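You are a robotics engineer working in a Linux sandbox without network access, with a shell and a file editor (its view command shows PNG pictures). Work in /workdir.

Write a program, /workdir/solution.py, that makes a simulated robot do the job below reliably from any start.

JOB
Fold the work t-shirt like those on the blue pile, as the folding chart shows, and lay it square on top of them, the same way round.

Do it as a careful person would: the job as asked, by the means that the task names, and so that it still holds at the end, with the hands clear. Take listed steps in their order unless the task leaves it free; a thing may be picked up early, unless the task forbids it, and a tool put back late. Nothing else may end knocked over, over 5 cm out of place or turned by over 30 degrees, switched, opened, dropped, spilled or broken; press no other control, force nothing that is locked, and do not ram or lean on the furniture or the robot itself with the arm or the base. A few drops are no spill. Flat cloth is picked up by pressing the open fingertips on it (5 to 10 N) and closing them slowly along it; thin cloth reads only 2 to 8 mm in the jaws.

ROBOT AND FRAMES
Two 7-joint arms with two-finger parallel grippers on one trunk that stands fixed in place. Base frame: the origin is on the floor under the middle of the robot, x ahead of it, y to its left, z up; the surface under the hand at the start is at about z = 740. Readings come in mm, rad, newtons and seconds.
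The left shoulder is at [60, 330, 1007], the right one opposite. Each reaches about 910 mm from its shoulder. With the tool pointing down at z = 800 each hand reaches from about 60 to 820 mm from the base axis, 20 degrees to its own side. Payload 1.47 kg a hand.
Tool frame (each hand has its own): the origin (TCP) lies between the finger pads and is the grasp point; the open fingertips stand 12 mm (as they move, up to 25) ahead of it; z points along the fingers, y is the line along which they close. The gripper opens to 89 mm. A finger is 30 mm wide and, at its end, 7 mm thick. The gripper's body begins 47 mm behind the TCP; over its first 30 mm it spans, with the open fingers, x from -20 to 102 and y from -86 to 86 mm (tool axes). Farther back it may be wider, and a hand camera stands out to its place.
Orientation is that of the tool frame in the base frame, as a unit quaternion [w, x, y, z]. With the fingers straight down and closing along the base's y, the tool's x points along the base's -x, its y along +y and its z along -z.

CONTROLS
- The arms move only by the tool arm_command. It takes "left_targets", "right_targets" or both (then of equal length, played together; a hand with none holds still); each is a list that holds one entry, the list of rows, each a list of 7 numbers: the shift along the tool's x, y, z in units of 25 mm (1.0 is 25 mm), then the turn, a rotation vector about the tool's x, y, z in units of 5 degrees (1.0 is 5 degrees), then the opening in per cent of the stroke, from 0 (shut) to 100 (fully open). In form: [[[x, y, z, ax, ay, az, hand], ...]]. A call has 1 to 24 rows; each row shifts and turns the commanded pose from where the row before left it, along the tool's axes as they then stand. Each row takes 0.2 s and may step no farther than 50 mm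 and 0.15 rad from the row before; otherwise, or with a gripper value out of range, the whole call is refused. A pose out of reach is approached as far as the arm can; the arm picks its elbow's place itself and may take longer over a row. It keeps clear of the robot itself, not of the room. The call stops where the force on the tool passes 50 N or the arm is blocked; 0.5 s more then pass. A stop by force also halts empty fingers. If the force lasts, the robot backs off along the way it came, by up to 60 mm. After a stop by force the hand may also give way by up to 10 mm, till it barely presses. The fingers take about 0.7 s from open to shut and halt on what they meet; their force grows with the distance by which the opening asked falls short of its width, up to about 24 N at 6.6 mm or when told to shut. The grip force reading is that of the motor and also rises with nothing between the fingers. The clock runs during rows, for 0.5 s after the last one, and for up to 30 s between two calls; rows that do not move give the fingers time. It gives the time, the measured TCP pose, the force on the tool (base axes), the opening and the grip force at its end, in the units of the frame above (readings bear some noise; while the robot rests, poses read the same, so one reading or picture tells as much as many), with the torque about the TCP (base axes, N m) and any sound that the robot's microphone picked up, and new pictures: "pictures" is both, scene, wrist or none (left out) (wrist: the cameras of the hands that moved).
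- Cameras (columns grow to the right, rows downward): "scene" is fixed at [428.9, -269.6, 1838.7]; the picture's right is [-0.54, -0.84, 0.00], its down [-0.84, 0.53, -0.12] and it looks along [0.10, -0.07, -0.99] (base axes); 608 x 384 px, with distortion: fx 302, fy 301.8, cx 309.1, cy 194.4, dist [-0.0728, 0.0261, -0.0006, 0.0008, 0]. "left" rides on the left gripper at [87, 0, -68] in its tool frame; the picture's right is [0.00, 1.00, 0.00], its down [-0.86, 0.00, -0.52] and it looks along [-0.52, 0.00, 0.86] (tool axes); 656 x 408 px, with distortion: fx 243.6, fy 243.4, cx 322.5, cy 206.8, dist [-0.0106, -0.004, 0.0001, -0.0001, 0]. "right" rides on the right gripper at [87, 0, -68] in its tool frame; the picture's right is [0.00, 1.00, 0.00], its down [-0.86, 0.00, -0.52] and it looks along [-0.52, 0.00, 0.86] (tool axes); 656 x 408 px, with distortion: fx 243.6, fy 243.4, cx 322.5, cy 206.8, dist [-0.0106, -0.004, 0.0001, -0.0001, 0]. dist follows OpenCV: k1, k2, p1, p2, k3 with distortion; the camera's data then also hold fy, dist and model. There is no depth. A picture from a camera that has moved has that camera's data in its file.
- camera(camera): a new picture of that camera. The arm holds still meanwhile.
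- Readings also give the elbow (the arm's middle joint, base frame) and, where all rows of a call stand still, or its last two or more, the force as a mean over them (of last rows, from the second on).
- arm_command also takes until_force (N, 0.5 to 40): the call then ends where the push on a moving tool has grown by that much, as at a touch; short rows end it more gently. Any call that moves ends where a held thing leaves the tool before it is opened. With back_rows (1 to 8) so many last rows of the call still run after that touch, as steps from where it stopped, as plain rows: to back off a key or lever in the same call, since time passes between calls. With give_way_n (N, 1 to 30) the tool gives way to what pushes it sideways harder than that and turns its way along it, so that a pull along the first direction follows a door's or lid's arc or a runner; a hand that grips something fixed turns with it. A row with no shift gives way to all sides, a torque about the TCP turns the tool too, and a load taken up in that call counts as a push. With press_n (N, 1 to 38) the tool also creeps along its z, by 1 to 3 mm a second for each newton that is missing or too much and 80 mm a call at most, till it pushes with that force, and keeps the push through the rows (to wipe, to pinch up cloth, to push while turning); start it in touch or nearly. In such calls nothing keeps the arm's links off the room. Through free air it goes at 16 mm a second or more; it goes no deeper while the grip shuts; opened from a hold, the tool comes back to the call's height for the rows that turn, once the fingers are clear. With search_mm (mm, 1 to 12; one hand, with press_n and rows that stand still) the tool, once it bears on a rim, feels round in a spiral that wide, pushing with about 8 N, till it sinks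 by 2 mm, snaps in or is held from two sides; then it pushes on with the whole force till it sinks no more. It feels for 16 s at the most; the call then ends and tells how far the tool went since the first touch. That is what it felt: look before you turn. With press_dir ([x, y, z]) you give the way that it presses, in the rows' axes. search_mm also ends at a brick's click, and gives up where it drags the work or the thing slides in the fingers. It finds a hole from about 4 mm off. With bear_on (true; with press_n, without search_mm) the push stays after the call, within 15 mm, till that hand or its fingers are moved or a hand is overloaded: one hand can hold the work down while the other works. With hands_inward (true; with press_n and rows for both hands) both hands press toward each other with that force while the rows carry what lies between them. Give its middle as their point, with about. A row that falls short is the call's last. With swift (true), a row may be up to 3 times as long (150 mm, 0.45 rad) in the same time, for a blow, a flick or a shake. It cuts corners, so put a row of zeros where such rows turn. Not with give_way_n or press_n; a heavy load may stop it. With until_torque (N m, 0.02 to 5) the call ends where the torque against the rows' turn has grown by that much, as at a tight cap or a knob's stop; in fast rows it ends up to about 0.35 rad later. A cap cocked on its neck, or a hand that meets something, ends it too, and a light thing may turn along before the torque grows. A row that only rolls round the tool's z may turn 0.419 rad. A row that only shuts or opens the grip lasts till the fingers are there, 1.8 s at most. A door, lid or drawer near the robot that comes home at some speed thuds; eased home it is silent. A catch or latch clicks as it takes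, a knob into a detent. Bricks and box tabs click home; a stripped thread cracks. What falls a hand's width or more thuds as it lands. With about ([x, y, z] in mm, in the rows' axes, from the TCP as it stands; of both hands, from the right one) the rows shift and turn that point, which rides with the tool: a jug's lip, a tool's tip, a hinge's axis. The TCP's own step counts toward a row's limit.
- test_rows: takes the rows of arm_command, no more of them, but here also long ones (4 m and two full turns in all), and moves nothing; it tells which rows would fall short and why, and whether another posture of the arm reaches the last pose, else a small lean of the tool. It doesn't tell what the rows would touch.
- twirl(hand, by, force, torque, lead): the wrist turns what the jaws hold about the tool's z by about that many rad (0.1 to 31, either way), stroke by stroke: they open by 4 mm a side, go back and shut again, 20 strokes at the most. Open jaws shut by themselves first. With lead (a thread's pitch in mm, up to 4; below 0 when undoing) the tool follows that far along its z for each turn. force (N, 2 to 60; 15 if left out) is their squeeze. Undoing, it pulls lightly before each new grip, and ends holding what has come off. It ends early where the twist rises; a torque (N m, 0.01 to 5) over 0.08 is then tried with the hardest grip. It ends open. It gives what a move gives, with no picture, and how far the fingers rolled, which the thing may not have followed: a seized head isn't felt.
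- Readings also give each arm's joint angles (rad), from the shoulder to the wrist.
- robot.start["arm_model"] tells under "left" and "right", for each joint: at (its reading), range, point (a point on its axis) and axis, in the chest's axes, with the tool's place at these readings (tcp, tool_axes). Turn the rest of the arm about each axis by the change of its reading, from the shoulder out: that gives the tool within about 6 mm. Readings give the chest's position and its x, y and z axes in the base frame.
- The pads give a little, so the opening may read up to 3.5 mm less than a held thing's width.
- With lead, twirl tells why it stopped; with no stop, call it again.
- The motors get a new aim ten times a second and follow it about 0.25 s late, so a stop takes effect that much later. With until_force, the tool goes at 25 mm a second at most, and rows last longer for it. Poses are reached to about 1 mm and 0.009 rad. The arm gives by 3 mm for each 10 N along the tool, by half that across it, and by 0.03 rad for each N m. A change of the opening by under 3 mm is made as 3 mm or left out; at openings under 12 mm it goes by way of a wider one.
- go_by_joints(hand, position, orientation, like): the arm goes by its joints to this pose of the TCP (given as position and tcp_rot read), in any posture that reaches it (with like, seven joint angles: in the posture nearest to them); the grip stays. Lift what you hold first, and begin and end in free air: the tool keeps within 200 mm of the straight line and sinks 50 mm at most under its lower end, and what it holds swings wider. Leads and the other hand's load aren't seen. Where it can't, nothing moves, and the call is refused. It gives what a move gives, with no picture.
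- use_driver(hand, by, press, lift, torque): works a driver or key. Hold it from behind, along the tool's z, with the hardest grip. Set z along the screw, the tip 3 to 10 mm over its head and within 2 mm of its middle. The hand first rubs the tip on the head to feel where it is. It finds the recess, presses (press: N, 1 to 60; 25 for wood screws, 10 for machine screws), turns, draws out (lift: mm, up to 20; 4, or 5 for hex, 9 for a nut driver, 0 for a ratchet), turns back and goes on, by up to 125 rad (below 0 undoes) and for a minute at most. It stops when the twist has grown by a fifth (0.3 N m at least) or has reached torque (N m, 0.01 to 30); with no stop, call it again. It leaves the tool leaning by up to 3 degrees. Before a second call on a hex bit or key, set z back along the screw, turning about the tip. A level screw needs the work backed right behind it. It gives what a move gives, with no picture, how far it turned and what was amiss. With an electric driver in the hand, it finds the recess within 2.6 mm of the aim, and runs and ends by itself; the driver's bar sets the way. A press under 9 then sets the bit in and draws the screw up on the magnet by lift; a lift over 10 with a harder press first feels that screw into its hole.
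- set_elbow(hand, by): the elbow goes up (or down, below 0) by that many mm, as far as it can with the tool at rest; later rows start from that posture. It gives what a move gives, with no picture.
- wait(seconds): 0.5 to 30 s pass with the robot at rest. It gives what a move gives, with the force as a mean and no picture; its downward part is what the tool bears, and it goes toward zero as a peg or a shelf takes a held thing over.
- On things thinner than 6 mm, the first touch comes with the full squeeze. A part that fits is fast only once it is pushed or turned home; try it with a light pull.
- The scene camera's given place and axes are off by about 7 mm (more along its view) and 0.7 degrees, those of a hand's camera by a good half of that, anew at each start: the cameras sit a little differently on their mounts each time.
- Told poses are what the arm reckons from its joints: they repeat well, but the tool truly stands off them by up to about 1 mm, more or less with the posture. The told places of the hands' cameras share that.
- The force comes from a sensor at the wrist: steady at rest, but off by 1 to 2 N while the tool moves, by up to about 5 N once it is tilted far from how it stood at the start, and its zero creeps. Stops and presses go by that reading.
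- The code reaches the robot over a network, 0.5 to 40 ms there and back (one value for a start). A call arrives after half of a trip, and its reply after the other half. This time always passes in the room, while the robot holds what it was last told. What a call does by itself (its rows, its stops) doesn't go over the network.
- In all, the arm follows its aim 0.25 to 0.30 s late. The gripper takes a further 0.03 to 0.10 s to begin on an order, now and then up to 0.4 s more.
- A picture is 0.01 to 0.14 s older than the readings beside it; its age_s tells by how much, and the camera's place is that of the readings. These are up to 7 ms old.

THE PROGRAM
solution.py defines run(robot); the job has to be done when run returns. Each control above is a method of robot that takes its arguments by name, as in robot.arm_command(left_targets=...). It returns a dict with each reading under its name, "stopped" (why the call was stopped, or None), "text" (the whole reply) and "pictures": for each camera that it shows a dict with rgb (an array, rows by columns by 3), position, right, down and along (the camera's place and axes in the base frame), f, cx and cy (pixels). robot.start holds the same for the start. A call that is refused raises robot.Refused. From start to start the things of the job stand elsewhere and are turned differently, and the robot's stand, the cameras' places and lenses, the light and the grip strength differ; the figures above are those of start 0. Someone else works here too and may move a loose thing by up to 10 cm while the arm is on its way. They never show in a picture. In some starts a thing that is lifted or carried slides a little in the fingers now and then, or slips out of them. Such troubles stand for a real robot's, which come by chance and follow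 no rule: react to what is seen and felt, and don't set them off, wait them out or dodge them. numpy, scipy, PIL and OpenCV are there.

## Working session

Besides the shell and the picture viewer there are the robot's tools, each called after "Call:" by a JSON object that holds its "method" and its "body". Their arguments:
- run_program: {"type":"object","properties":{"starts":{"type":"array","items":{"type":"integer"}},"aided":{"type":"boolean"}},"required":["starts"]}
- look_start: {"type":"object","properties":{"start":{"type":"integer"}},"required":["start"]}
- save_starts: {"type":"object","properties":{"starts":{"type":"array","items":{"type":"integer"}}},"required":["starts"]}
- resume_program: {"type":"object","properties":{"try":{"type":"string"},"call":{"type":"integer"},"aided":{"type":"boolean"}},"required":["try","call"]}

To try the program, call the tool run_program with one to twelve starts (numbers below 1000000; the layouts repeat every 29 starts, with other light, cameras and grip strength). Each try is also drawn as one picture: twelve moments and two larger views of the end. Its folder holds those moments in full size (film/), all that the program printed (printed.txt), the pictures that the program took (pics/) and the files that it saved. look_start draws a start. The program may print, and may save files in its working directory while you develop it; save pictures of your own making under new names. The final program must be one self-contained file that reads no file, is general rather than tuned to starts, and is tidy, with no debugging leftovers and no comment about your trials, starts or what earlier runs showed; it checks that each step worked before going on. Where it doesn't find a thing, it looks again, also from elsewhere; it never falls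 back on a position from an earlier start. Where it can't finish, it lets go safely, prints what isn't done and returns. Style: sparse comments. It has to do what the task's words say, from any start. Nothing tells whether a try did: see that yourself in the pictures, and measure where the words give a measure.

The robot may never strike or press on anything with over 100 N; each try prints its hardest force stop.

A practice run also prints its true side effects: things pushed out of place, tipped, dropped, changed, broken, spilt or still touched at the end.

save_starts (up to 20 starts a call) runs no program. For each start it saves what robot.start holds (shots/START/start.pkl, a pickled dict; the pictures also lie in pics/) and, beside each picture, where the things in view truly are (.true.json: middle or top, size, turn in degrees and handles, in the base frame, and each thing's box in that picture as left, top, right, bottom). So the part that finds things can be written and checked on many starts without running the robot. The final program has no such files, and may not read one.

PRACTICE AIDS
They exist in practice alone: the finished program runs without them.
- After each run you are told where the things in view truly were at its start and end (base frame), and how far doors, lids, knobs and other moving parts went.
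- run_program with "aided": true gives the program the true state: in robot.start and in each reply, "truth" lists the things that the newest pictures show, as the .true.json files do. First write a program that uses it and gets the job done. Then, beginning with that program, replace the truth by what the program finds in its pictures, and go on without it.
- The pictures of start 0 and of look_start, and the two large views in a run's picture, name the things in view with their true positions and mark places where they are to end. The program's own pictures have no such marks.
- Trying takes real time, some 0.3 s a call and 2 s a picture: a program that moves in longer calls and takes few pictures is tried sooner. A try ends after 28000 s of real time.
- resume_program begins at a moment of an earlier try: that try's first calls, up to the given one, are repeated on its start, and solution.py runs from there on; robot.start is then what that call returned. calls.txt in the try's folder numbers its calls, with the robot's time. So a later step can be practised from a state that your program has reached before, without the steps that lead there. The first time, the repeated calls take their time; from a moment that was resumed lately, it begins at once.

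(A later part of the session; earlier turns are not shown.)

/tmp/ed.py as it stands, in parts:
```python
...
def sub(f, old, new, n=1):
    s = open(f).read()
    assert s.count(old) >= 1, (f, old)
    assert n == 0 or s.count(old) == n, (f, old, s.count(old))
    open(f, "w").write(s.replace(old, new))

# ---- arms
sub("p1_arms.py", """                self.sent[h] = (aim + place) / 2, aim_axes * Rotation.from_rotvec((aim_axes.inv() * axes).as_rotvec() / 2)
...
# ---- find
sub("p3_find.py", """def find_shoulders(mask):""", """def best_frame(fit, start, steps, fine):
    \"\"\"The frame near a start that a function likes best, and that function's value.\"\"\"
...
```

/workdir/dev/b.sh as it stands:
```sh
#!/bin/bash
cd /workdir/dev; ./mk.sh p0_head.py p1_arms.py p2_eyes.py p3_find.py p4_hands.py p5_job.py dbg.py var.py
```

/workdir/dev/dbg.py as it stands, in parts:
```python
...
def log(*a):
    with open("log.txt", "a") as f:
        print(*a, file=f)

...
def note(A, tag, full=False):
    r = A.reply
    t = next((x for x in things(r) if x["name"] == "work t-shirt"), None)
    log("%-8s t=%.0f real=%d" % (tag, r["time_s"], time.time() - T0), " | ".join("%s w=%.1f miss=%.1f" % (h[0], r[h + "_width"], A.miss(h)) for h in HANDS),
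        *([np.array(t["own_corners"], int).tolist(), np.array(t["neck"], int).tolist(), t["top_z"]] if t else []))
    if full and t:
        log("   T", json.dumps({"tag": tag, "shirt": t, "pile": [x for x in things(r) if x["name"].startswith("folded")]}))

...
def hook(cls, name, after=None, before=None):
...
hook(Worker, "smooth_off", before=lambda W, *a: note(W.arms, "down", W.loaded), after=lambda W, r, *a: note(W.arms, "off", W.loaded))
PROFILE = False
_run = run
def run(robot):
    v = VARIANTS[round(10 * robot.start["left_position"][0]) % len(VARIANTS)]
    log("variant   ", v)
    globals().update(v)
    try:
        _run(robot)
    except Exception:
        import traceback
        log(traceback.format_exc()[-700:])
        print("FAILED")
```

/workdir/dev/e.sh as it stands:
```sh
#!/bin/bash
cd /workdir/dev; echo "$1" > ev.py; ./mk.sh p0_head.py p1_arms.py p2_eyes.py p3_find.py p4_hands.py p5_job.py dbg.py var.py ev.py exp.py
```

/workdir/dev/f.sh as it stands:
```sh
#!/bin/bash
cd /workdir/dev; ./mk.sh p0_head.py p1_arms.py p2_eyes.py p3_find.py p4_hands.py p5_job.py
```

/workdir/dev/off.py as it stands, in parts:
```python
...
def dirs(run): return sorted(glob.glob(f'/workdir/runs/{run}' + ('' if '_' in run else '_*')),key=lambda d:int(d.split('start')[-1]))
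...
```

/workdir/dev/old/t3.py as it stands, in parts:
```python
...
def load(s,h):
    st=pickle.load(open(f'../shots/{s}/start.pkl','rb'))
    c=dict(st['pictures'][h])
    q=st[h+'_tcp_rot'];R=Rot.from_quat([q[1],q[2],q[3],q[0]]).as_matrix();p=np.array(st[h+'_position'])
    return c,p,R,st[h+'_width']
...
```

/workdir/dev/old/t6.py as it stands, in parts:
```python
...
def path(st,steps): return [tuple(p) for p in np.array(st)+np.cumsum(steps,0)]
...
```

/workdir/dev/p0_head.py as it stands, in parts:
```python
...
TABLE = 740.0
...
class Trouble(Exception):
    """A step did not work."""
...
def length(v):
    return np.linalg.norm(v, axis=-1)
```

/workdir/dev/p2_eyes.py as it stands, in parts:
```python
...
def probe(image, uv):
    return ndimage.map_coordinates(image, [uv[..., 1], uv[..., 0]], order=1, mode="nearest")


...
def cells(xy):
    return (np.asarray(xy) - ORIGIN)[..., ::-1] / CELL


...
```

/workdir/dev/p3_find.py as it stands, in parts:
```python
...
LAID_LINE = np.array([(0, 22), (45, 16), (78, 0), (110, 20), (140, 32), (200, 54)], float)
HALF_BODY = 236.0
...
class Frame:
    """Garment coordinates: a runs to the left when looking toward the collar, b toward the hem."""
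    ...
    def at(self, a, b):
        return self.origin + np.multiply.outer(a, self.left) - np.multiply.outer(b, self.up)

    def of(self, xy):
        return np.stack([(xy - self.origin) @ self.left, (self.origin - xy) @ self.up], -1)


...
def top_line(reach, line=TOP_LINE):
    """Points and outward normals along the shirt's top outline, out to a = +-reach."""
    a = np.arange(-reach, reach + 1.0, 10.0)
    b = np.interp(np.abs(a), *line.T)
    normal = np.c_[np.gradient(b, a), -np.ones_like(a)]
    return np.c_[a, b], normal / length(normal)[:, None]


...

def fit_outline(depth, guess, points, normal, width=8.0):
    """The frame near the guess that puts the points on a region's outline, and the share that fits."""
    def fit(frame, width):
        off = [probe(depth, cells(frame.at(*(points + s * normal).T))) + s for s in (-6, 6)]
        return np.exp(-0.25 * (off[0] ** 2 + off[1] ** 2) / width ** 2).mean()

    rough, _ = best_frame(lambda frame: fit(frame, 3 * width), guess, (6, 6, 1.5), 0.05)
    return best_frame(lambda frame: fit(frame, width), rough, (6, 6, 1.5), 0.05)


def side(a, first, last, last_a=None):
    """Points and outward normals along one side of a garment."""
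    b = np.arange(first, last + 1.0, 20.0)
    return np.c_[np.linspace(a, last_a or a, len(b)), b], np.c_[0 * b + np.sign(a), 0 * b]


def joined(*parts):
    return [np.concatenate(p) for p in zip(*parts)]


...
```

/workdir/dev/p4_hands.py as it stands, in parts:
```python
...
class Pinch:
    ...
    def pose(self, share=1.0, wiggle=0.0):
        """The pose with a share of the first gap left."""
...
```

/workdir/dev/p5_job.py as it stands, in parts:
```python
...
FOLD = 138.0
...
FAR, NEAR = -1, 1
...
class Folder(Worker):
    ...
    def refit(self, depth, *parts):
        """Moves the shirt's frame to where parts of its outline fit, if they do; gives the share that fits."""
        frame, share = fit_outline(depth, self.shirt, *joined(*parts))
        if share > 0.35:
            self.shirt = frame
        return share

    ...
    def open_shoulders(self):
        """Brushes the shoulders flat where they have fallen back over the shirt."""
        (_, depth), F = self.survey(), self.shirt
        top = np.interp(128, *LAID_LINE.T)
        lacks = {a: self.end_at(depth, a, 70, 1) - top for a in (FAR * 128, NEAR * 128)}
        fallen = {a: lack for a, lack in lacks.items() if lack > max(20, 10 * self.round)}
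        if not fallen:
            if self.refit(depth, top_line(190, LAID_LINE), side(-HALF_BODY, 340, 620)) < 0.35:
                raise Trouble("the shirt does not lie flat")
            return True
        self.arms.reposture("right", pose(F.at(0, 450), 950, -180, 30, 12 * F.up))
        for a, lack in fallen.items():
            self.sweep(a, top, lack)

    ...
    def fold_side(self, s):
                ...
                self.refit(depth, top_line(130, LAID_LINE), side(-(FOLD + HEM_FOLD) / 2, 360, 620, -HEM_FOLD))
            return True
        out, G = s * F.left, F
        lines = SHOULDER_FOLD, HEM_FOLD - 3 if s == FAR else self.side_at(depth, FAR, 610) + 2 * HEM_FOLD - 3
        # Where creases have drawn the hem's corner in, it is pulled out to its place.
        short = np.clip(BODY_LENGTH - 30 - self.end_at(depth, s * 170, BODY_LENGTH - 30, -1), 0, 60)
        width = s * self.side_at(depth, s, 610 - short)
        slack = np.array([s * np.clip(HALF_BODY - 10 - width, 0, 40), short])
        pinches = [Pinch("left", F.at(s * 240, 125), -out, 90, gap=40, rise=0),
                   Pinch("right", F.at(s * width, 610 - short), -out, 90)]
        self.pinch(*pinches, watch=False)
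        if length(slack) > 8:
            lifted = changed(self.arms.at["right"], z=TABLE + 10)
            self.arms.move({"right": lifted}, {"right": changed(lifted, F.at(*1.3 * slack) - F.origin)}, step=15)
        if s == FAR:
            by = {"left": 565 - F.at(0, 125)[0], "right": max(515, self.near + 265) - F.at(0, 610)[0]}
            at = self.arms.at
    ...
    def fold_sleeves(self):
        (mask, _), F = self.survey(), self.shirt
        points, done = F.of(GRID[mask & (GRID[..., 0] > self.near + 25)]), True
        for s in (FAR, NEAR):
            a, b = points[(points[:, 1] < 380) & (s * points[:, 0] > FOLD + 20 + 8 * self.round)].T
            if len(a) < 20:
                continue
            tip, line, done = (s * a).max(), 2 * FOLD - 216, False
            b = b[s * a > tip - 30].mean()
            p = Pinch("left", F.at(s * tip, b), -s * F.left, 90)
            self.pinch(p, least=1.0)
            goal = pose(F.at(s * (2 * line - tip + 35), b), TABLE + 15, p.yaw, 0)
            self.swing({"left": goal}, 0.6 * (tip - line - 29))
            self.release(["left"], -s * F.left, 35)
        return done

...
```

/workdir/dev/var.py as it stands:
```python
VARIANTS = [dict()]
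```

```bash
cd /workdir/dev; cp p3_find.py old/p3_055.py; cp p5_job.py old/p5_055.py; python3 - <<'E'
exec(open("/tmp/ed.py").read().split("# ---- arms")[0])
sub("p3_find.py", '''def fit_outline(depth, guess, points, normal, width=8.0):
    """The frame near the guess that puts the points on a region's outline, and the share that fits."""
    def fit(frame, width):
        off = [probe(depth, cells(frame.at(*(points + s * normal).T))) + s for s in (-6, 6)]
        return np.exp(-0.25 * (off[0] ** 2 + off[1] ** 2) / width ** 2).mean()
''', '''def fit_outline(depth, guess, points, normal, width=8.0, tether=np.inf):
    """The frame near the guess that puts the points on a region's outline, and the share that fits.

    The tether limits how far the collar may stray sideways from the guess.
    """
    def fit(frame, width):
        off = [probe(depth, cells(frame.at(*(points + s * normal).T))) + s for s in (-6, 6)]
        strain = (guess.of(frame.origin)[0] / tether) ** 2
        return np.exp(-0.25 * (off[0] ** 2 + off[1] ** 2) / width ** 2).mean() - strain
''')
sub("p5_job.py", '''            if self.refit(depth, top_line(190, LAID_LINE), side(-HALF_BODY, 340, 620)) < 0.35:
                raise Trouble("the shirt does not lie flat")
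            return True
''', '''            outline = joined(top_line(190, LAID_LINE), side(-HALF_BODY, 340, 620))
            frame, share = fit_outline(depth, Frame(F.at(8, 0), F.angle), *outline, tether=60)
            if share < 0.33:
                raise Trouble("the shirt does not lie flat")
            self.shirt = frame
            return True
''')
E
cat sl.py; cat tab.py; cat off.py; ls /workdir; ls /workdir/tries 2>/dev/null | tail -5
```

```text
from off import *
import re
# sl.py dir..: upper part of the shirt at the looks from the end of the sweeps to the hem fold
ims=[];labs=[]
for name in sys.argv[1:]:
    d='/workdir/runs/'+name
    G=[g for g in groups(d)[3:] if len(views(d,[g]))==2 and views(d,[g])[0].place[2]>1200 and views(d,[g])[0].axes[2][2]<-0.93]
    solo=min([g for g in groups(d) if not os.path.exists(f'{d}/pics/{g}_left.png')]+['999'])
    G=[g for g in G if g<solo][-int(os.environ.get('N',5)):]
    top=[float(l.split()[-1])-799 for l in open(d+'/log.txt') if l.startswith('on pile')][:1] if os.path.exists(d+'/log.txt') else ''
    for g in G:
        c=Canvas(Plan(views(d,[g])[:1],752),(190,810),(100,560),1.75)
        ims.append(c.im);labs.append(name[9:]+'/'+g+' '+str(top))
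sheet(ims,int(os.environ.get('N',5)),'/workdir/v/a.png',labs)
from off import *
import re,ast
for run in sys.argv[1:]:
  for d in dirs(run):
    L=open(d+'/log.txt').read().replace('np.float64','').replace('array','').split('\n')
    C=[l for l in L if l.startswith('centre')]
    T=[json.loads(l[5:]) for l in L if l.startswith('   T')]
    if len(C)<3 or not T: continue
    def parse(l):
        m=re.match(r'centre \[\s*(\S+)\s+(\S+)\s*\] (\S+) (\[\[.*\]\]) (\[.*\])',l); return Frame((float(m[1]),float(m[2])),float(m[3])),np.array(ast.literal_eval(m[4])),ast.literal_eval(m[5])
    F0,w0,e0=parse(C[0]); F2,w2,e2=parse(C[-1])
    k=next(i for i,l in enumerate(L) if l.startswith('-- turn_over')); k0=next(i for i,l in enumerate(L) if l.startswith('-- fold_hem'))
    def neck(l): return np.array(ast.literal_eval(re.findall(r'\[[-\d, ]+\]',l)[-1]))[:2]
    g0=[l for l in L[k0:] if l.startswith('grip')][0]; g2=[l for l in L[k:] if l.startswith('grip')]
    v=[float(x) for x in re.findall(r'-?\d+\.?\d*',[l for l in L[:k] if l.startswith('pile')][-1])]
    P=Frame(np.array(v[:2])+178*unit(v[2]),v[2]); t=T[0]['shirt']
    c=P.of(np.array(t['corners'])[:,:2]); c=c[np.argsort(c[:,1])]; sh=np.sort(c[:2,0])[::-1]; fo=np.sort(c[2:,0])[::-1]
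    print(os.path.basename(d)[9:],'table w',(w0[:,0]-w0[:,1]),'neck %3d'%F0.of(neck(g0))[0],'| packet',w2.ravel(),'end',e2,'neck %3d'%F2.of(neck(g2[0]))[0],'| hang %3d'%-P.of(neck(g2[-1]))[0],'| pile (near+) neck %3d'%-P.of(np.array(t['neck'][:2]))[0],'sh',-sh[::-1].round(),'w %d'%(sh[0]-sh[1]))
import sys,glob,os,json,pickle,time
import numpy as np,cv2
from tl import loadpic,sheet
for f in ('p0_head.py','p1_arms.py','p2_eyes.py','p3_find.py'):
    if os.path.exists('/workdir/dev/'+f): exec(compile(open('/workdir/dev/'+f).read(),f,'exec'))
np.set_printoptions(precision=1,suppress=True,linewidth=170)
def dirs(run): return sorted(glob.glob(f'/workdir/runs/{run}' + ('' if '_' in run else '_*')),key=lambda d:int(d.split('start')[-1]))
_m={}
def mounts(d):
    s=int(d.split('start')[-1])
    cache=f'/tmp/mount{s}.pkl'
    if os.path.exists(cache): return pickle.load(open(cache,'rb'))
    m={}
    for h in HANDS:
        for p in sorted(glob.glob(f'{d}/pics/*_{h}.png'))[:4]:
            m[h]=find_mount(loadpic(p))
            if m[h] is not None: break
    pickle.dump(m,open(cache,'wb')); return m
def groups(d): return sorted({os.path.basename(p)[:3] for p in glob.glob(d+'/pics/*.png') if 'scene' not in p})
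def views(d,ns):
    m=mounts(d)
    return [View(loadpic(f'{d}/pics/{n}_{h}'),m[h]) for n in ns for h in HANDS if os.path.exists(f'{d}/pics/{n}_{h}.png')]
class Canvas:
    def __init__(s,plan,X=(130,950),Y=(-400,620),res=2.0,edge=False):
        s.X,s.Y,s.res=X,Y,res
        g=np.stack(np.meshgrid(np.arange(X[1],X[0],-res),np.arange(Y[1],Y[0],-res),indexing='ij'),-1)
        uv=cells(g).astype(np.float32)
        rgb=plan.rgb; med=np.median(rgb[plan.cloth].max(1)) if plan.cloth.any() else 100
        s.im=np.ascontiguousarray(np.clip(255*(cv2.remap(rgb,uv,None,cv2.INTER_CUBIC).clip(0)*(150/med)/255)**0.9,0,255).astype(np.uint8)[...,::-1])
        if edge:
            m=cv2.remap(plan.cloth.astype(np.uint8),uv,None,cv2.INTER_NEAREST)
            cv2.drawContours(s.im,cv2.findContours(m,cv2.RETR_LIST,cv2.CHAIN_APPROX_NONE)[0],-1,(0,255,255),1)
        from tl import drawgrid; drawgrid(s.im,X,Y,res)
    def px(s,p): return (int(round((s.Y[1]-p[1])/s.res)),int(round((s.X[1]-p[0])/s.res)))
    def dot(s,p,c=(0,255,0),r=3): cv2.circle(s.im,s.px(p),r,c,-1)
    def line(s,P,c=(0,255,0),closed=False): cv2.polylines(s.im,[np.array([s.px(p) for p in P])],closed,c,1,cv2.LINE_AA)
__pycache__
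dev
pics
runs
shots
solution.py
start0
v
```

```bash
cd /workdir/dev; ls /workdir/runs | tail -14; python3 sl.py 055_start1189 055_start1190 055_start1194 055_start1206
```

```text
053_start1177
054_start1177
055_start1189
055_start1190
055_start1191
055_start1192
055_start1193
055_start1194
055_start1195
055_start1196
055_start1197
055_start1198
055_start1199
055_start1206
```

View /workdir/v/a.png

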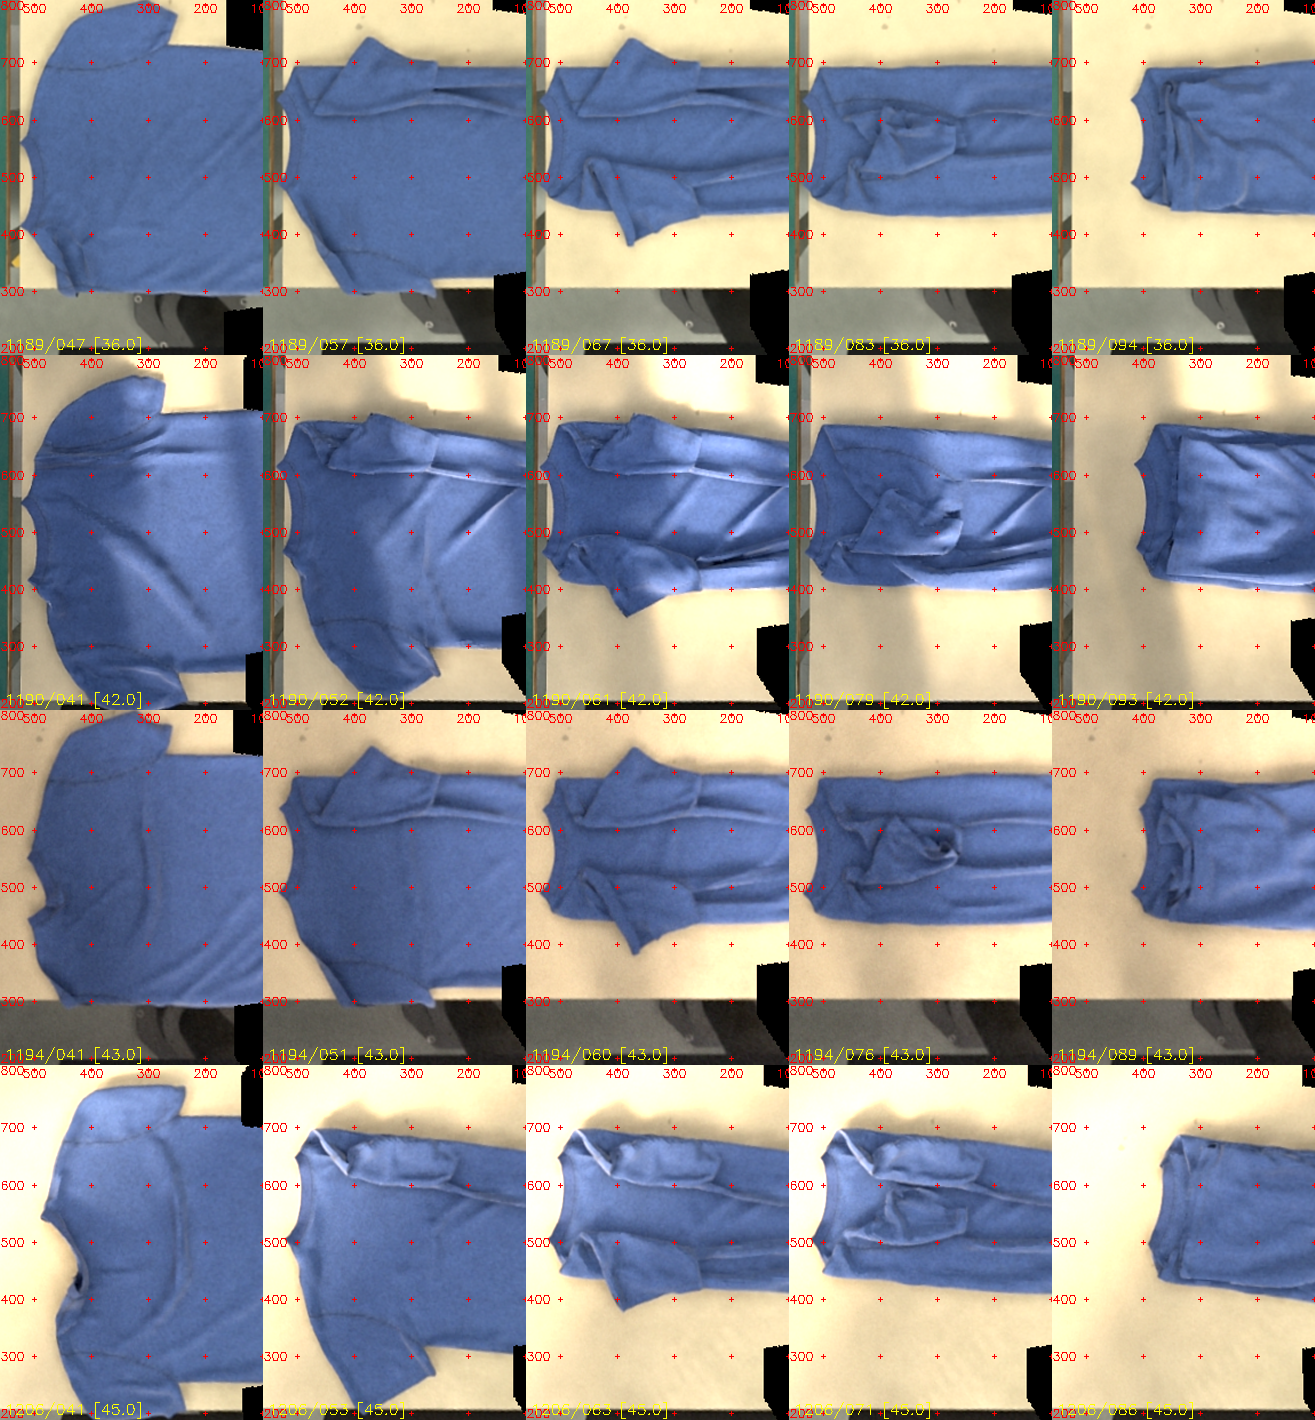

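```bash
cd /workdir; cat shots/0/pics/000_scene.true.json | python3 -c "
import json,sys
t=json.load(sys.stdin)
t=t['things'] if isinstance(t,dict) else t
for x in t: print(json.dumps(x)[:900])
"; ls v pics | head -40
```

```text
{"name": "work t-shirt", "centre": [579.0, -48.0, 751.0], "corners": [[448.0, -199.0, 748.0], [719.0, -344.0, 742.0], [722.0, 141.0, 742.0], [396.0, 224.0, 742.0]], "top_z": 796.0, "own_corners": [[728.0, -12.0, 766.0], [469.0, 47.0, 790.0], [733.0, -321.0, 741.0], [420.0, 236.0, 741.0]], "lies_open": 0.47, "neck": [742.0, 61.0, 742.0], "box": [172, 157, 292, 318]}
{"name": "folded work t-shirt", "centre": [526.0, -617.0, 789.0], "size": [286.0, 372.0, 20.0], "yaw": -86.0, "tilt": 0, "foot_top_z": [779.0, 799.0], "box": [324, 105, 438, 218]}
{"name": "folded work t-shirt", "centre": [541.0, -610.0, 769.0], "size": [286.0, 372.0, 20.0], "yaw": -85.0, "tilt": 0, "foot_top_z": [756.0, 781.0], "box": [323, 106, 378, 209]}
{"name": "folded work t-shirt", "centre": [535.0, -609.0, 749.0], "size": [286.0, 372.0, 20.0], "yaw": -88.0, "tilt": 0, "foot_top_z": [736.0, 762.0], "box": [323, 152, 378, 220]}
pics:

v:
a.png
b.png
flat.png
m0.png
m18.png
m27.png
m9.png
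prof.png
```

```bash
cd /workdir; ls start0/pics; python3 - <<'E'
import cv2
im=cv2.imread('/workdir/start0/pics/000_scene.png')
print(im.shape)
cv2.imwrite('/workdir/v/b.png',cv2.resize(im,None,fx=2,fy=2,interpolation=cv2.INTER_CUBIC))
E
ls runs/055_start1189; ls runs/055_start1189/film; head -c 1500 runs/055_start1189/printed.txt
```

```text
000_left.json
000_left.png
000_right.json
000_right.png
000_scene.json
000_scene.png
(384, 608, 3)
calls.txt
film
film.png
log.txt
pics
printed.txt
solution.py
00_0s.png
01_23s.png
02_46s.png
03_63s.png
04_82s.png
05_103s.png
06_126s.png
07_151s.png
08_182s.png
09_207s.png
10_263s.png
11_315s.png
The shirt lies folded on the pile.
```

View /workdir/v/b.png

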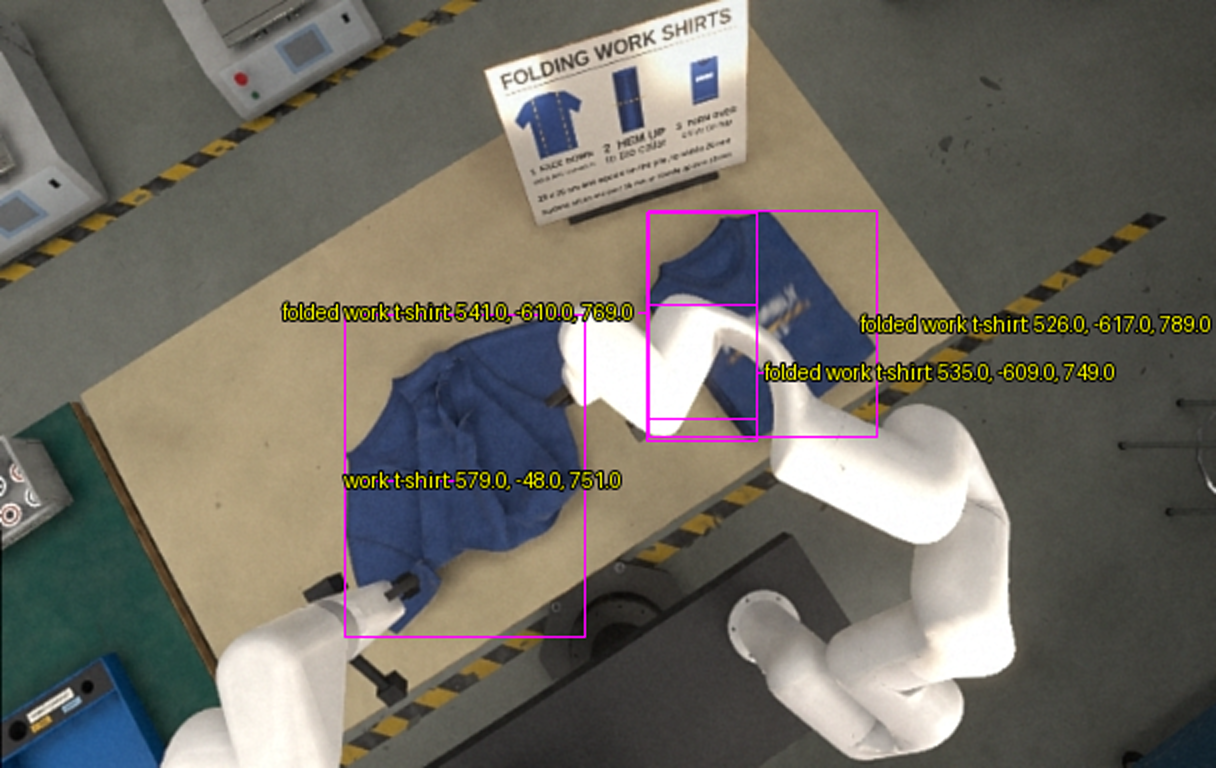

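```bash
cd /workdir/dev; cat > z.py <<'E'
from off import *
# z.py RUN..: true top heights at the logged moments
R=[]
for d in [x for r in sys.argv[1:] for x in dirs(r)]:
    if not os.path.exists(d+'/log.txt'): continue
    row=[];step=''
    for l in open(d+'/log.txt'):
        if l.startswith('--'): step=l.split()[1]; row.append('|')
        if l.startswith(('grip','off','on pile','end','rest')) and '[[' in l:
            z=float(l.split()[-1]); z-=799 if l.startswith(('on pile','end')) or (l.startswith('off') and step=='turn_over') else 740
            if z<100: row.append('%s%d'%(l[0] if not l.startswith('on') else 'P',z))
    v=[l[10:].strip() for l in open(d+'/log.txt') if l.startswith('variant')]
    print(os.path.basename(d),' '.join(row),*v)
E
python3 z.py 055 048 047 046 | cut -c1-200
```

```text
055_start1189 | g58 | | g35 | g30 | g32 g33 | g37 o45 | | g48 o36 | P36 | e36 e36 {}
055_start1190 | g56 | | g33 | g36 | g41 g39 | g38 o52 | | g48 o42 | P42 | e42 e42 {}
055_start1191 | g56 | | g36 | g33 | g33 g33 | g41 o42 | | g45 o41 | P41 | e41 e41 {}
055_start1192 | g58 | | g28 | g32 | g35 g35 | g39 o45 | | g46 o46 | P46 | e46 e46 {}
055_start1193 | g56 | | g33 | g40 | g41 g43 | {}
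055_start1194 | g56 | | g34 | g30 | g35 g41 | g50 o45 | | g47 o43 | P43 | e43 e43 {}
055_start1195 | g56 | | g43 | g35 | g35 g31 | g40 o52 | | g54 o43 | P43 | e43 e43 {}
055_start1196 | g56 | | g35 | g41 | g40 g37 | g36 o46 | | g46 o36 | P36 | e36 e36 {}
055_start1197 | g56 | | g33 | g35 | g36 g35 | g41 o48 | | g47 o40 | P40 | e40 e40 {}
055_start1198 | g56 | | g33 | g36 | g37 g33 | g43 o44 | | g45 o33 | P33 | e33 e33 {}
055_start1199 | g56 | | g35 | g33 | g37 g33 | g39 o45 | | g48 o44 | P44 | e44 e44 {}
055_start1206 | g56 | | g62 | g46 | g46 | g45 o47 | | g52 o45 | P45 | e45 e45 {}
048_start1165 | g56 | | g34 | g34 | g34 | g35 | | g48 | P39 e39 | e39 {'SNAG': 1.6}
048_start1166 | g56 | | g39 | g35 | g41 g34 | g37 | | g47 | P38 e38 | e38 {'SNAG': 1.6}
048_start1167 | g56 | | g43 | g38 | g38 g34 | g42 | | g46 | P37 e37 | e37 {'SNAG': 1.6}
048_start1168 | g56 | | g32 | g34 | g32 g33 | g37 | | g44 | P38 e38 | e38 {'SNAG': 1.6}
048_start1169 | g56 | | g32 | g42 | g43 g35 | g37 | | g49 | P37 e37 | e37 {'SNAG': 2.2}
048_start1170 | g56 | | g64 | g38 | g38 | g40 | | g50 | P41 e41 | e41 {'SNAG': 1.6}
048_start1171 | g56 | | g37 | g35 | g38 | g36 | | g46 | P35 e35 | e35 {'SNAG': 1.6}
048_start1172 | g56 | | g32 | g31 | g33 g33 | g45 | | g45 | P37 e37 | e37 {'SNAG': 1.6}
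048_start1173 | g56 | | g49 | g37 | g41 g40 | g41 | | g52 | P35 e35 | e35 {'SNAG': 2.2}
048_start1174 | g56 | | g32 | g30 | g33 g35 | g44 | | g51 | P41 e41 | e41 {'SNAG': 1.6}
048_start1175 | g56 | | g53 | g33 | g36 g31 | g41 | | g50 | P36 e36 | e36 {'SNAG': 1.6}
048_start1176 | g56 | | g34 | g31 | g37 g34 | g37 | | g48 | P39 e39 | e39 {'SNAG': 2.2}
047_start1153 |
046_start1153 |
```

```bash
cd /workdir/dev; python3 hm2.py 055
```

```text
055_start1189 base 222 good 0.85 q 0.46 [ 9. 17. 22. 30. 46.] true top 36.0
055_start1190 base 219 good 0.97 q 0.60 [ 4. 18. 23. 35. 38.] true top 42.0
055_start1191 base 224 good 1.00 q 0.55 [ 7. 20. 25. 35. 40.] true top 41.0
055_start1192 base 216 good 0.98 q 0.55 [ 9. 19. 24. 34. 38.] true top 46.0
055_start1194 base 217 good 0.99 q 0.60 [ 6. 19. 24. 29. 34.] true top 43.0
055_start1195 base 216 good 0.97 q 0.58 [ 9. 20. 26. 34. 37.] true top 43.0
055_start1196 base 225 good 0.93 q 0.42 [10. 22. 26. 34. 36.] true top 36.0
055_start1197 base 217 good 0.93 q 0.45 [10. 20. 25. 35. 46.] true top 40.0
055_start1198 base 222 good 0.96 q 0.52 [ 9. 17. 23. 30. 33.] true top 33.0
055_start1199 base 221 good 0.93 q 0.50 [ 7. 17. 23. 37. 46.] true top 44.0
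055_start1206 base 220 good 0.98 q 0.50 [13. 20. 24. 39. 43.] true top 45.0
```

View /workdir/v/a.png

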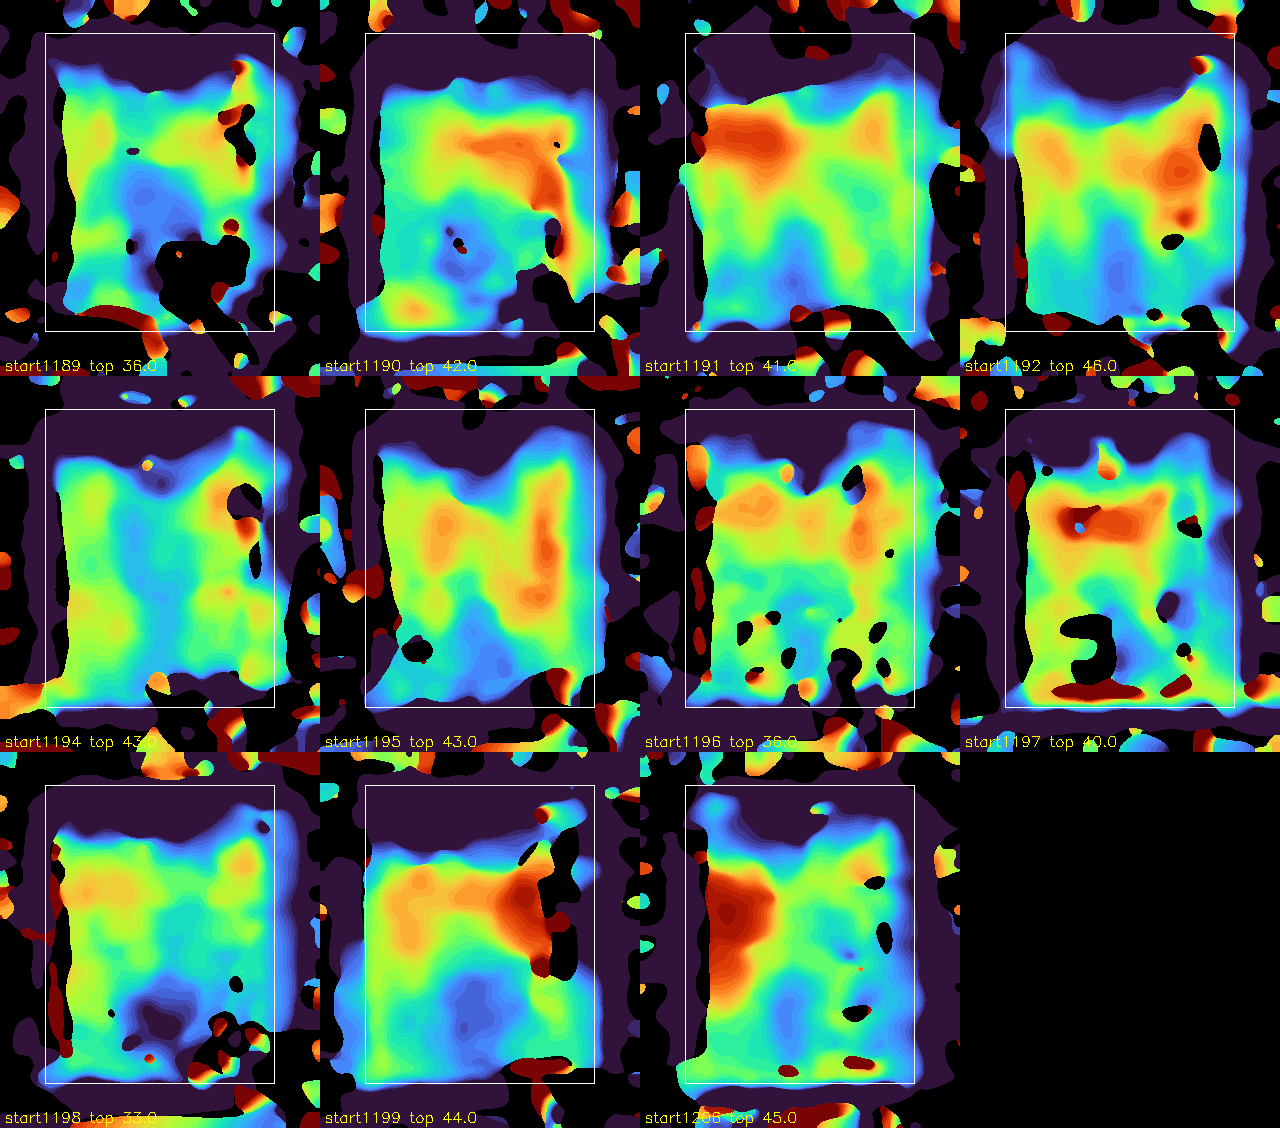

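```bash
cd /workdir/dev; ./f.sh; diff /workdir/runs/048_start1165/solution.py /workdir/runs/055_start1189/solution.py | grep -v '^[0-9]' | sed -n '1,400p' | grep -n -i -E "last|smooth|first|line|FOLD|release|swing|PILE_TOP" | cut -c1-200; for r in 036 037 038 039 040 041 042 043 044 045; do python3 z.py $r | grep -o ' P[0-9]*' | tr -d 'P\n'; echo " <- $r"; done
```

```text
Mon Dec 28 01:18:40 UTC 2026
70:<     def smooth_off(self, way, follow, z):
77:>     def smooth_off(self, way, *path):
81:> # Half the folded shirt's width, and how far from its middle the sides are creased at shoulder and hem.
82:< HEM_FOLD = 119.0
89:< LAST = 2.0
94:> HEM_FOLD = 119.0
105:<         if all(s * self.side_at(depth, s, b) < FOLD + 45 for b in (400, 500, 600)):
107:>         if self.round and all(s * self.side_at(depth, s, b) < FOLD + 45 for b in (400, 500, 600)):
108:<             self.swing({"left": pose(F.at(s * (2 * line - tip + 35), b), TABLE + 15, p.yaw, 0)}, 0.6 * (tip - line - 29))
110:>             goal = pose(F.at(s * (2 * line - tip + 35), b), TABLE + 15, p.yaw, 0)
111:>             self.swing({"left": goal}, 0.6 * (tip - line - 29))
112:<         G, _ = fit_outline(depth_map(cloth), guess, *joined(top_line(130, LAID_LINE), side(FOLD, 70, 200), side(-FOLD, 70, 200)))
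114:>         shoulders = joined(top_line(130, LAID_LINE), side(FOLD, 70, 200), side(-FOLD, 70, 200))
115:>         G, _ = fit_outline(depth_map(cloth), guess, *shoulders)
119:<         self.smooth_off(F.up, 60, TABLE + 21)
124:>         self.smooth_off(F.up, (0, TABLE + 21), (60, TABLE + 21), (70, TABLE + 110))
126:<         """Finds the pile anew, with or without the folded shirt on it; gives its frame and its points."""
130:<             self.pile_plan = Plan(views, PILE_TOP + (10 if loaded else -20))
136:>             plan = Plan(views, PILE_TOP + (10 if self.loaded else -20))
158:>         # The fingers straddle the line that the pile's middle is to follow, so that it does not swing round.
178:<         high, lifted, first = PILE_TOP + hang + 55, F.at(middle, held - 180), P.at(-5, -20 - DRAG_IN)
179:<         last = PILE_MIDDLE + (held - GRIP[1]) / 2 + LAST
182:>             """Both hands with a share of the turn made; they part a little to keep the fold taut."""
189:>         high, lifted, first = PILE_TOP + hang + 55, F.at(middle, held - 180), P.at(-5, -80)
190:>         last = PILE_MIDDLE + held / 2 - 15
193:<         arms.move(*[both(lifted + t * (first - lifted) - (50 * math.sin(math.pi * t), 0), 0.25 + 0.75 * t, high, max(25 - 60 * t, 0))
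196:>         carry = [both(lifted + t * (first - lifted) - (50 * math.sin(math.pi * t), 0), 0.25 + 0.75 * t, high,
199:<         arms.move(both(first, 1, PILE_TOP + hang), both(P.at(0, last - 90 - DRAG_IN), 1, PILE_TOP + 85), step=25)
202:>         arms.move(both(first, 1, PILE_TOP + hang), both(P.at(0, last - 150), 1, PILE_TOP + 85), step=25)
203:<         self.smooth_off(-P.up, GRIP[1] + 15, PILE_TOP + STROKE)
207:>         self.smooth_off(-P.up, (0, PILE_TOP + 17), (22, PILE_TOP + 17), (65, PILE_TOP + 60), (70, PILE_TOP + 105))
208:<         """Looks whether the shirt lies face up and within the pile's outline."""
213:>         """Looks whether the shirt lies face up and within the outline that the pile had."""
222:<                        ("turn the shirt over onto the pile", folder.turn_over))
224:>                        ("turn the shirt over onto the pile", folder.turn_over),
225:>                        ("have it lie square and face up", folder.check_stack))
226:<         done &= folder.work(("slide the pile back to its place", folder.slide_pile, folder.home, done))
227:<     if done and folder.work(("lay the shirt square and face up", folder.check_stack)):
229:>         done &= folder.work(("slide the pile back to its place", folder.slide_pile, folder.home))
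239:> hook(Worker, "smooth_off", before=lambda W, *a: note(W.arms, "down", W.loaded), after=lambda W, r, *a: note(W.arms, "off", W.loaded))
 40 42 41 36 39 40 37 42 <- 036
 <- 037
 38 39 38 38 35 41 40 42 44 41 45 <- 038
 39 37 37 42 38 37 37 40 36 46 37 37 <- 039
 39 34 38 35 32 39 37 36 38 <- 040
 <- 041
 <- 042
 <- 043
 42 39 39 43 38 42 31 45 39 36 38 36 <- 044
 <- 045
```

```bash
cd /workdir/dev; cat > tip.py <<'E'
from off import *
import re,ast
for d in [x for r in sys.argv[1:] for x in dirs(r)]:
    L=open(d+'/log.txt').read().split('\n')
    try: k=next(i for i,l in enumerate(L) if l.startswith('-- fold_sleeves'))
    except StopIteration: continue
    m=re.match(r'refit \[\s*(\S+)\s+(\S+)\s*\] (\S+)',[l for l in L[:k] if l.startswith('refit')][-1]); F=Frame((float(m[1]),float(m[2])),float(m[3]))
    e=next((i for i,l in enumerate(L) if l.startswith('-- fold_hem')),len(L))
    print(os.path.basename(d),[F.of(np.array(ast.literal_eval(l[6:])[0][0])).round().tolist() for l in L[k:e] if l.startswith('pinch')], open(d+'/calls.txt').readline()[:0])
E
python3 tip.py 055 048; head -3 /workdir/runs/055_start1189/calls.txt | cut -c1-300; cat starts.json | head -c 300
```

```text
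055_start1189 [[-143.0, 167.0], [153.0, 168.0]] 
055_start1190 [[-136.0, 176.0], [152.0, 163.0]] 
055_start1191 [[-144.0, 166.0], [140.0, 162.0]] 
055_start1192 [[-141.0, 166.0], [159.0, 157.0]] 
055_start1193 [[-173.0, 90.0], [137.0, 137.0]] 
055_start1194 [[-143.0, 167.0], [151.0, 166.0]] 
055_start1195 [[-146.0, 167.0], [150.0, 154.0]] 
055_start1196 [[-131.0, 170.0], [152.0, 160.0]] 
055_start1197 [[-150.0, 169.0], [153.0, 165.0]] 
055_start1198 [[-142.0, 164.0], [143.0, 142.0]] 
055_start1199 [[-153.0, 170.0], [146.0, 154.0]] 
055_start1206 [[146.0, 151.0]] 
048_start1165 [[150.0, 173.0]] 
048_start1166 [[-145.0, 172.0], [150.0, 163.0]] 
048_start1167 [[-150.0, 158.0], [151.0, 151.0]] 
048_start1168 [[-142.0, 162.0], [156.0, 154.0]] 
048_start1169 [[-158.0, 161.0], [144.0, 153.0]] 
048_start1170 [[151.0, 149.0]] 
048_start1171 [[136.0, 156.0]] 
048_start1172 [[-142.0, 162.0], [149.0, 154.0]] 
048_start1173 [[-149.0, 163.0], [153.0, 153.0]] 
048_start1174 [[-137.0, 153.0], [150.0, 169.0]] 
048_start1175 [[-148.0, 169.0], [145.0, 162.0]] 
048_start1176 [[-151.0, 171.0], [148.0, 153.0]] 
1 1.6 s arm_command
2 4.5 s go_by_joints
3 9.9 s go_by_joints
{"3": [427.2, 178.3, 1044.0], "23": [445.9, 219.5, 1066.3], "8": [372.7, 120.4, 1072.1], "5": [545.8, 307.7, 983.3], "17": [447.0, 120.7, 1058.7], "1107": [406.6, 220.6, 1046.3], "26": [427.1, 178.2, 1072.0], "27": [389.5, 39.8, 1090.8], "1109": [427.7, 175.7, 1016.1], "21": [385.3, 72.3, 1052.7], "
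```

```bash
cd /workdir/dev; python3 - <<'E'
exec(open("/tmp/ed.py").read().split("# ---- arms")[0])
sub("p5_job.py", '''            tip, line, done = (s * a).max(), 2 * FOLD - 216, False
''','''            tip, line, done = (s * a).max(), SLEEVE_FOLD, False
''')
sub("p5_job.py", '''goal = pose(F.at(s * (2 * line - tip + 35), b), TABLE + 15, p.yaw, 0)''','''goal = pose(F.at(s * (2 * line - tip + 35), np.clip(205, b, b + DROOP)), TABLE + 15, p.yaw, 0)''')
sub("p5_job.py", '''F.at(s * 240, 125), -out''','''F.at(s * (240 if s == NEAR else FAR_PINCH), 125), -out''')
sub("p5_job.py", '''HEM_FOLD = 119.0
''','''HEM_FOLD = 119.0
SLEEVE_FOLD = 51.0
DROOP = 45.0
FAR_PINCH = 240.0
''')
sub("dbg.py", '''PROFILE = False''','''def after_look(W, r, **k):
    if len(k) == 2 and W.shirt is not None:
        note(W.arms, "rest")
hook(Worker, "look", after=after_look)
PROFILE = False''')
sub("dbg.py", '''    v = VARIANTS[round(10 * robot.start["left_position"][0]) % len(VARIANTS)]
''','''    key = round(10 * robot.start["left_position"][0])
    v = VARIANTS[PICK.get(key, key) % len(VARIANTS)]
''')
sub("dbg.py", '''    log("variant   ", v)''','''    log("variant   ", v, key)''')
E
ls /workdir/runs/055_start1189/pics | head -5; cat /workdir/runs/055_start1189/pics/000_left.json | head -30; python3 -c "
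import json; d=json.load(open('starts.json')); print(len(d), sorted(map(int,d)))"
```

```text
000_left.json
000_left.png
000_right.json
000_right.png
000_scene.json
{"position": [351.4, 150.3, 1084.4], "right": [0.0004, 1.0, 0.0007], "down": [0.8551, -0.0007, 0.5184], "along": [0.5184, 0.0004, -0.8551], "f": 243.6, "cx": 322.5, "cy": 206.8, "fy": 243.4, "dist": [-0.0106, -0.004, 0.0001, -0.0001, 0], "model": "radial", "age_s": 0.036}49 [0, 1, 2, 3, 4, 5, 6, 7, 8, 9, 10, 11, 12, 13, 14, 15, 16, 17, 18, 19, 20, 21, 22, 23, 24, 25, 26, 27, 28, 1100, 1101, 1102, 1103, 1104, 1105, 1106, 1107, 1108, 1109, 1110, 1111, 1112, 1113, 1114, 1115, 1116, 1117, 1118, 1119]
```

```bash
cd /workdir/dev; cat > pick.py <<'E'
import sys,glob,json
# pick.py "{start: dict(...), ...}" [default dict]: writes var.py with variants for starts that were run before
V=eval(sys.argv[1]); out={}
for s,v in V.items():
    p=json.load(open(sorted(glob.glob(f'/workdir/runs/*_start{s}/pics/000_left.json'))[0]))['position']
    out[(round(p[0]),round(p[1]),round(p[2]))]=v
assert len(out)==len(V)
open('/workdir/dev/var.py','w').write('PICK = %r\nVARIANTS = %s\n'%(out,sys.argv[2] if len(sys.argv)>2 else '[dict()]'))
E
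python3 - <<'E'
exec(open("/tmp/ed.py").read().split("# ---- arms")[0])
sub("dbg.py", '''    key = round(10 * robot.start["left_position"][0])
    v = VARIANTS[PICK.get(key, key) % len(VARIANTS)]
''','''    key = round(10 * robot.start["left_position"][0])
    v = next((v for p, v in PICK.items() if length(np.subtract(p, robot.start["pictures"]["left"]["position"])) < 1.5), VARIANTS[key % len(VARIANTS)])
''')
sub("dbg.py", '''    log("variant   ", v, key)''','''    log("variant   ", v)''')
E
python3 pick.py "{s:(dict(SLEEVE_FOLD=51,DROOP=45,FAR_PINCH=228) if i%2==0 else dict(SLEEVE_FOLD=44,DROOP=35,FAR_PINCH=240)) for i,s in enumerate([1206,1189,1190,1191,1192,1193,1194,1195,1196,1197,1198,1199])}"; cat var.py; ./b.sh; cat m.sh; N=80 ./m.sh "['000','005','006','009','020','028','034','046','055','056','064','070','076','080','084','086','087','096','097','101','112','113','116','123','125']" 2>&1 | tail -5
```

```text
PICK = {(354, 146, 1091): {'SLEEVE_FOLD': 51, 'DROOP': 45, 'FAR_PINCH': 228}, (351, 150, 1084): {'SLEEVE_FOLD': 44, 'DROOP': 35, 'FAR_PINCH': 240}, (300, 57, 1158): {'SLEEVE_FOLD': 51, 'DROOP': 45, 'FAR_PINCH': 228}, (357, 133, 1053): {'SLEEVE_FOLD': 44, 'DROOP': 35, 'FAR_PINCH': 240}, (356, 138, 1128): {'SLEEVE_FOLD': 51, 'DROOP': 45, 'FAR_PINCH': 228}, (342, 175, 1070): {'SLEEVE_FOLD': 44, 'DROOP': 35, 'FAR_PINCH': 240}, (342, 173, 1088): {'SLEEVE_FOLD': 51, 'DROOP': 45, 'FAR_PINCH': 228}, (325, 210, 1159): {'SLEEVE_FOLD': 44, 'DROOP': 35, 'FAR_PINCH': 240}, (360, 120, 1124): {'SLEEVE_FOLD': 51, 'DROOP': 45, 'FAR_PINCH': 228}, (363, 114, 1117): {'SLEEVE_FOLD': 44, 'DROOP': 35, 'FAR_PINCH': 240}, (343, 171, 1119): {'SLEEVE_FOLD': 51, 'DROOP': 45, 'FAR_PINCH': 228}, (379, 163, 1053): {'SLEEVE_FOLD': 44, 'DROOP': 35, 'FAR_PINCH': 240}}
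VARIANTS = [dict()]
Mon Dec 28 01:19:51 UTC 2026
#!/bin/bash
cd /workdir/dev; N=${N:-14} python3 mock.py 036_start1109 "$1"

Trying again: the pile is not to be seen.
Trying again: the pile is not to be seen.
Stopped: the pile is not to be seen. Not done: slide the pile back to its place.
mock time 226
```

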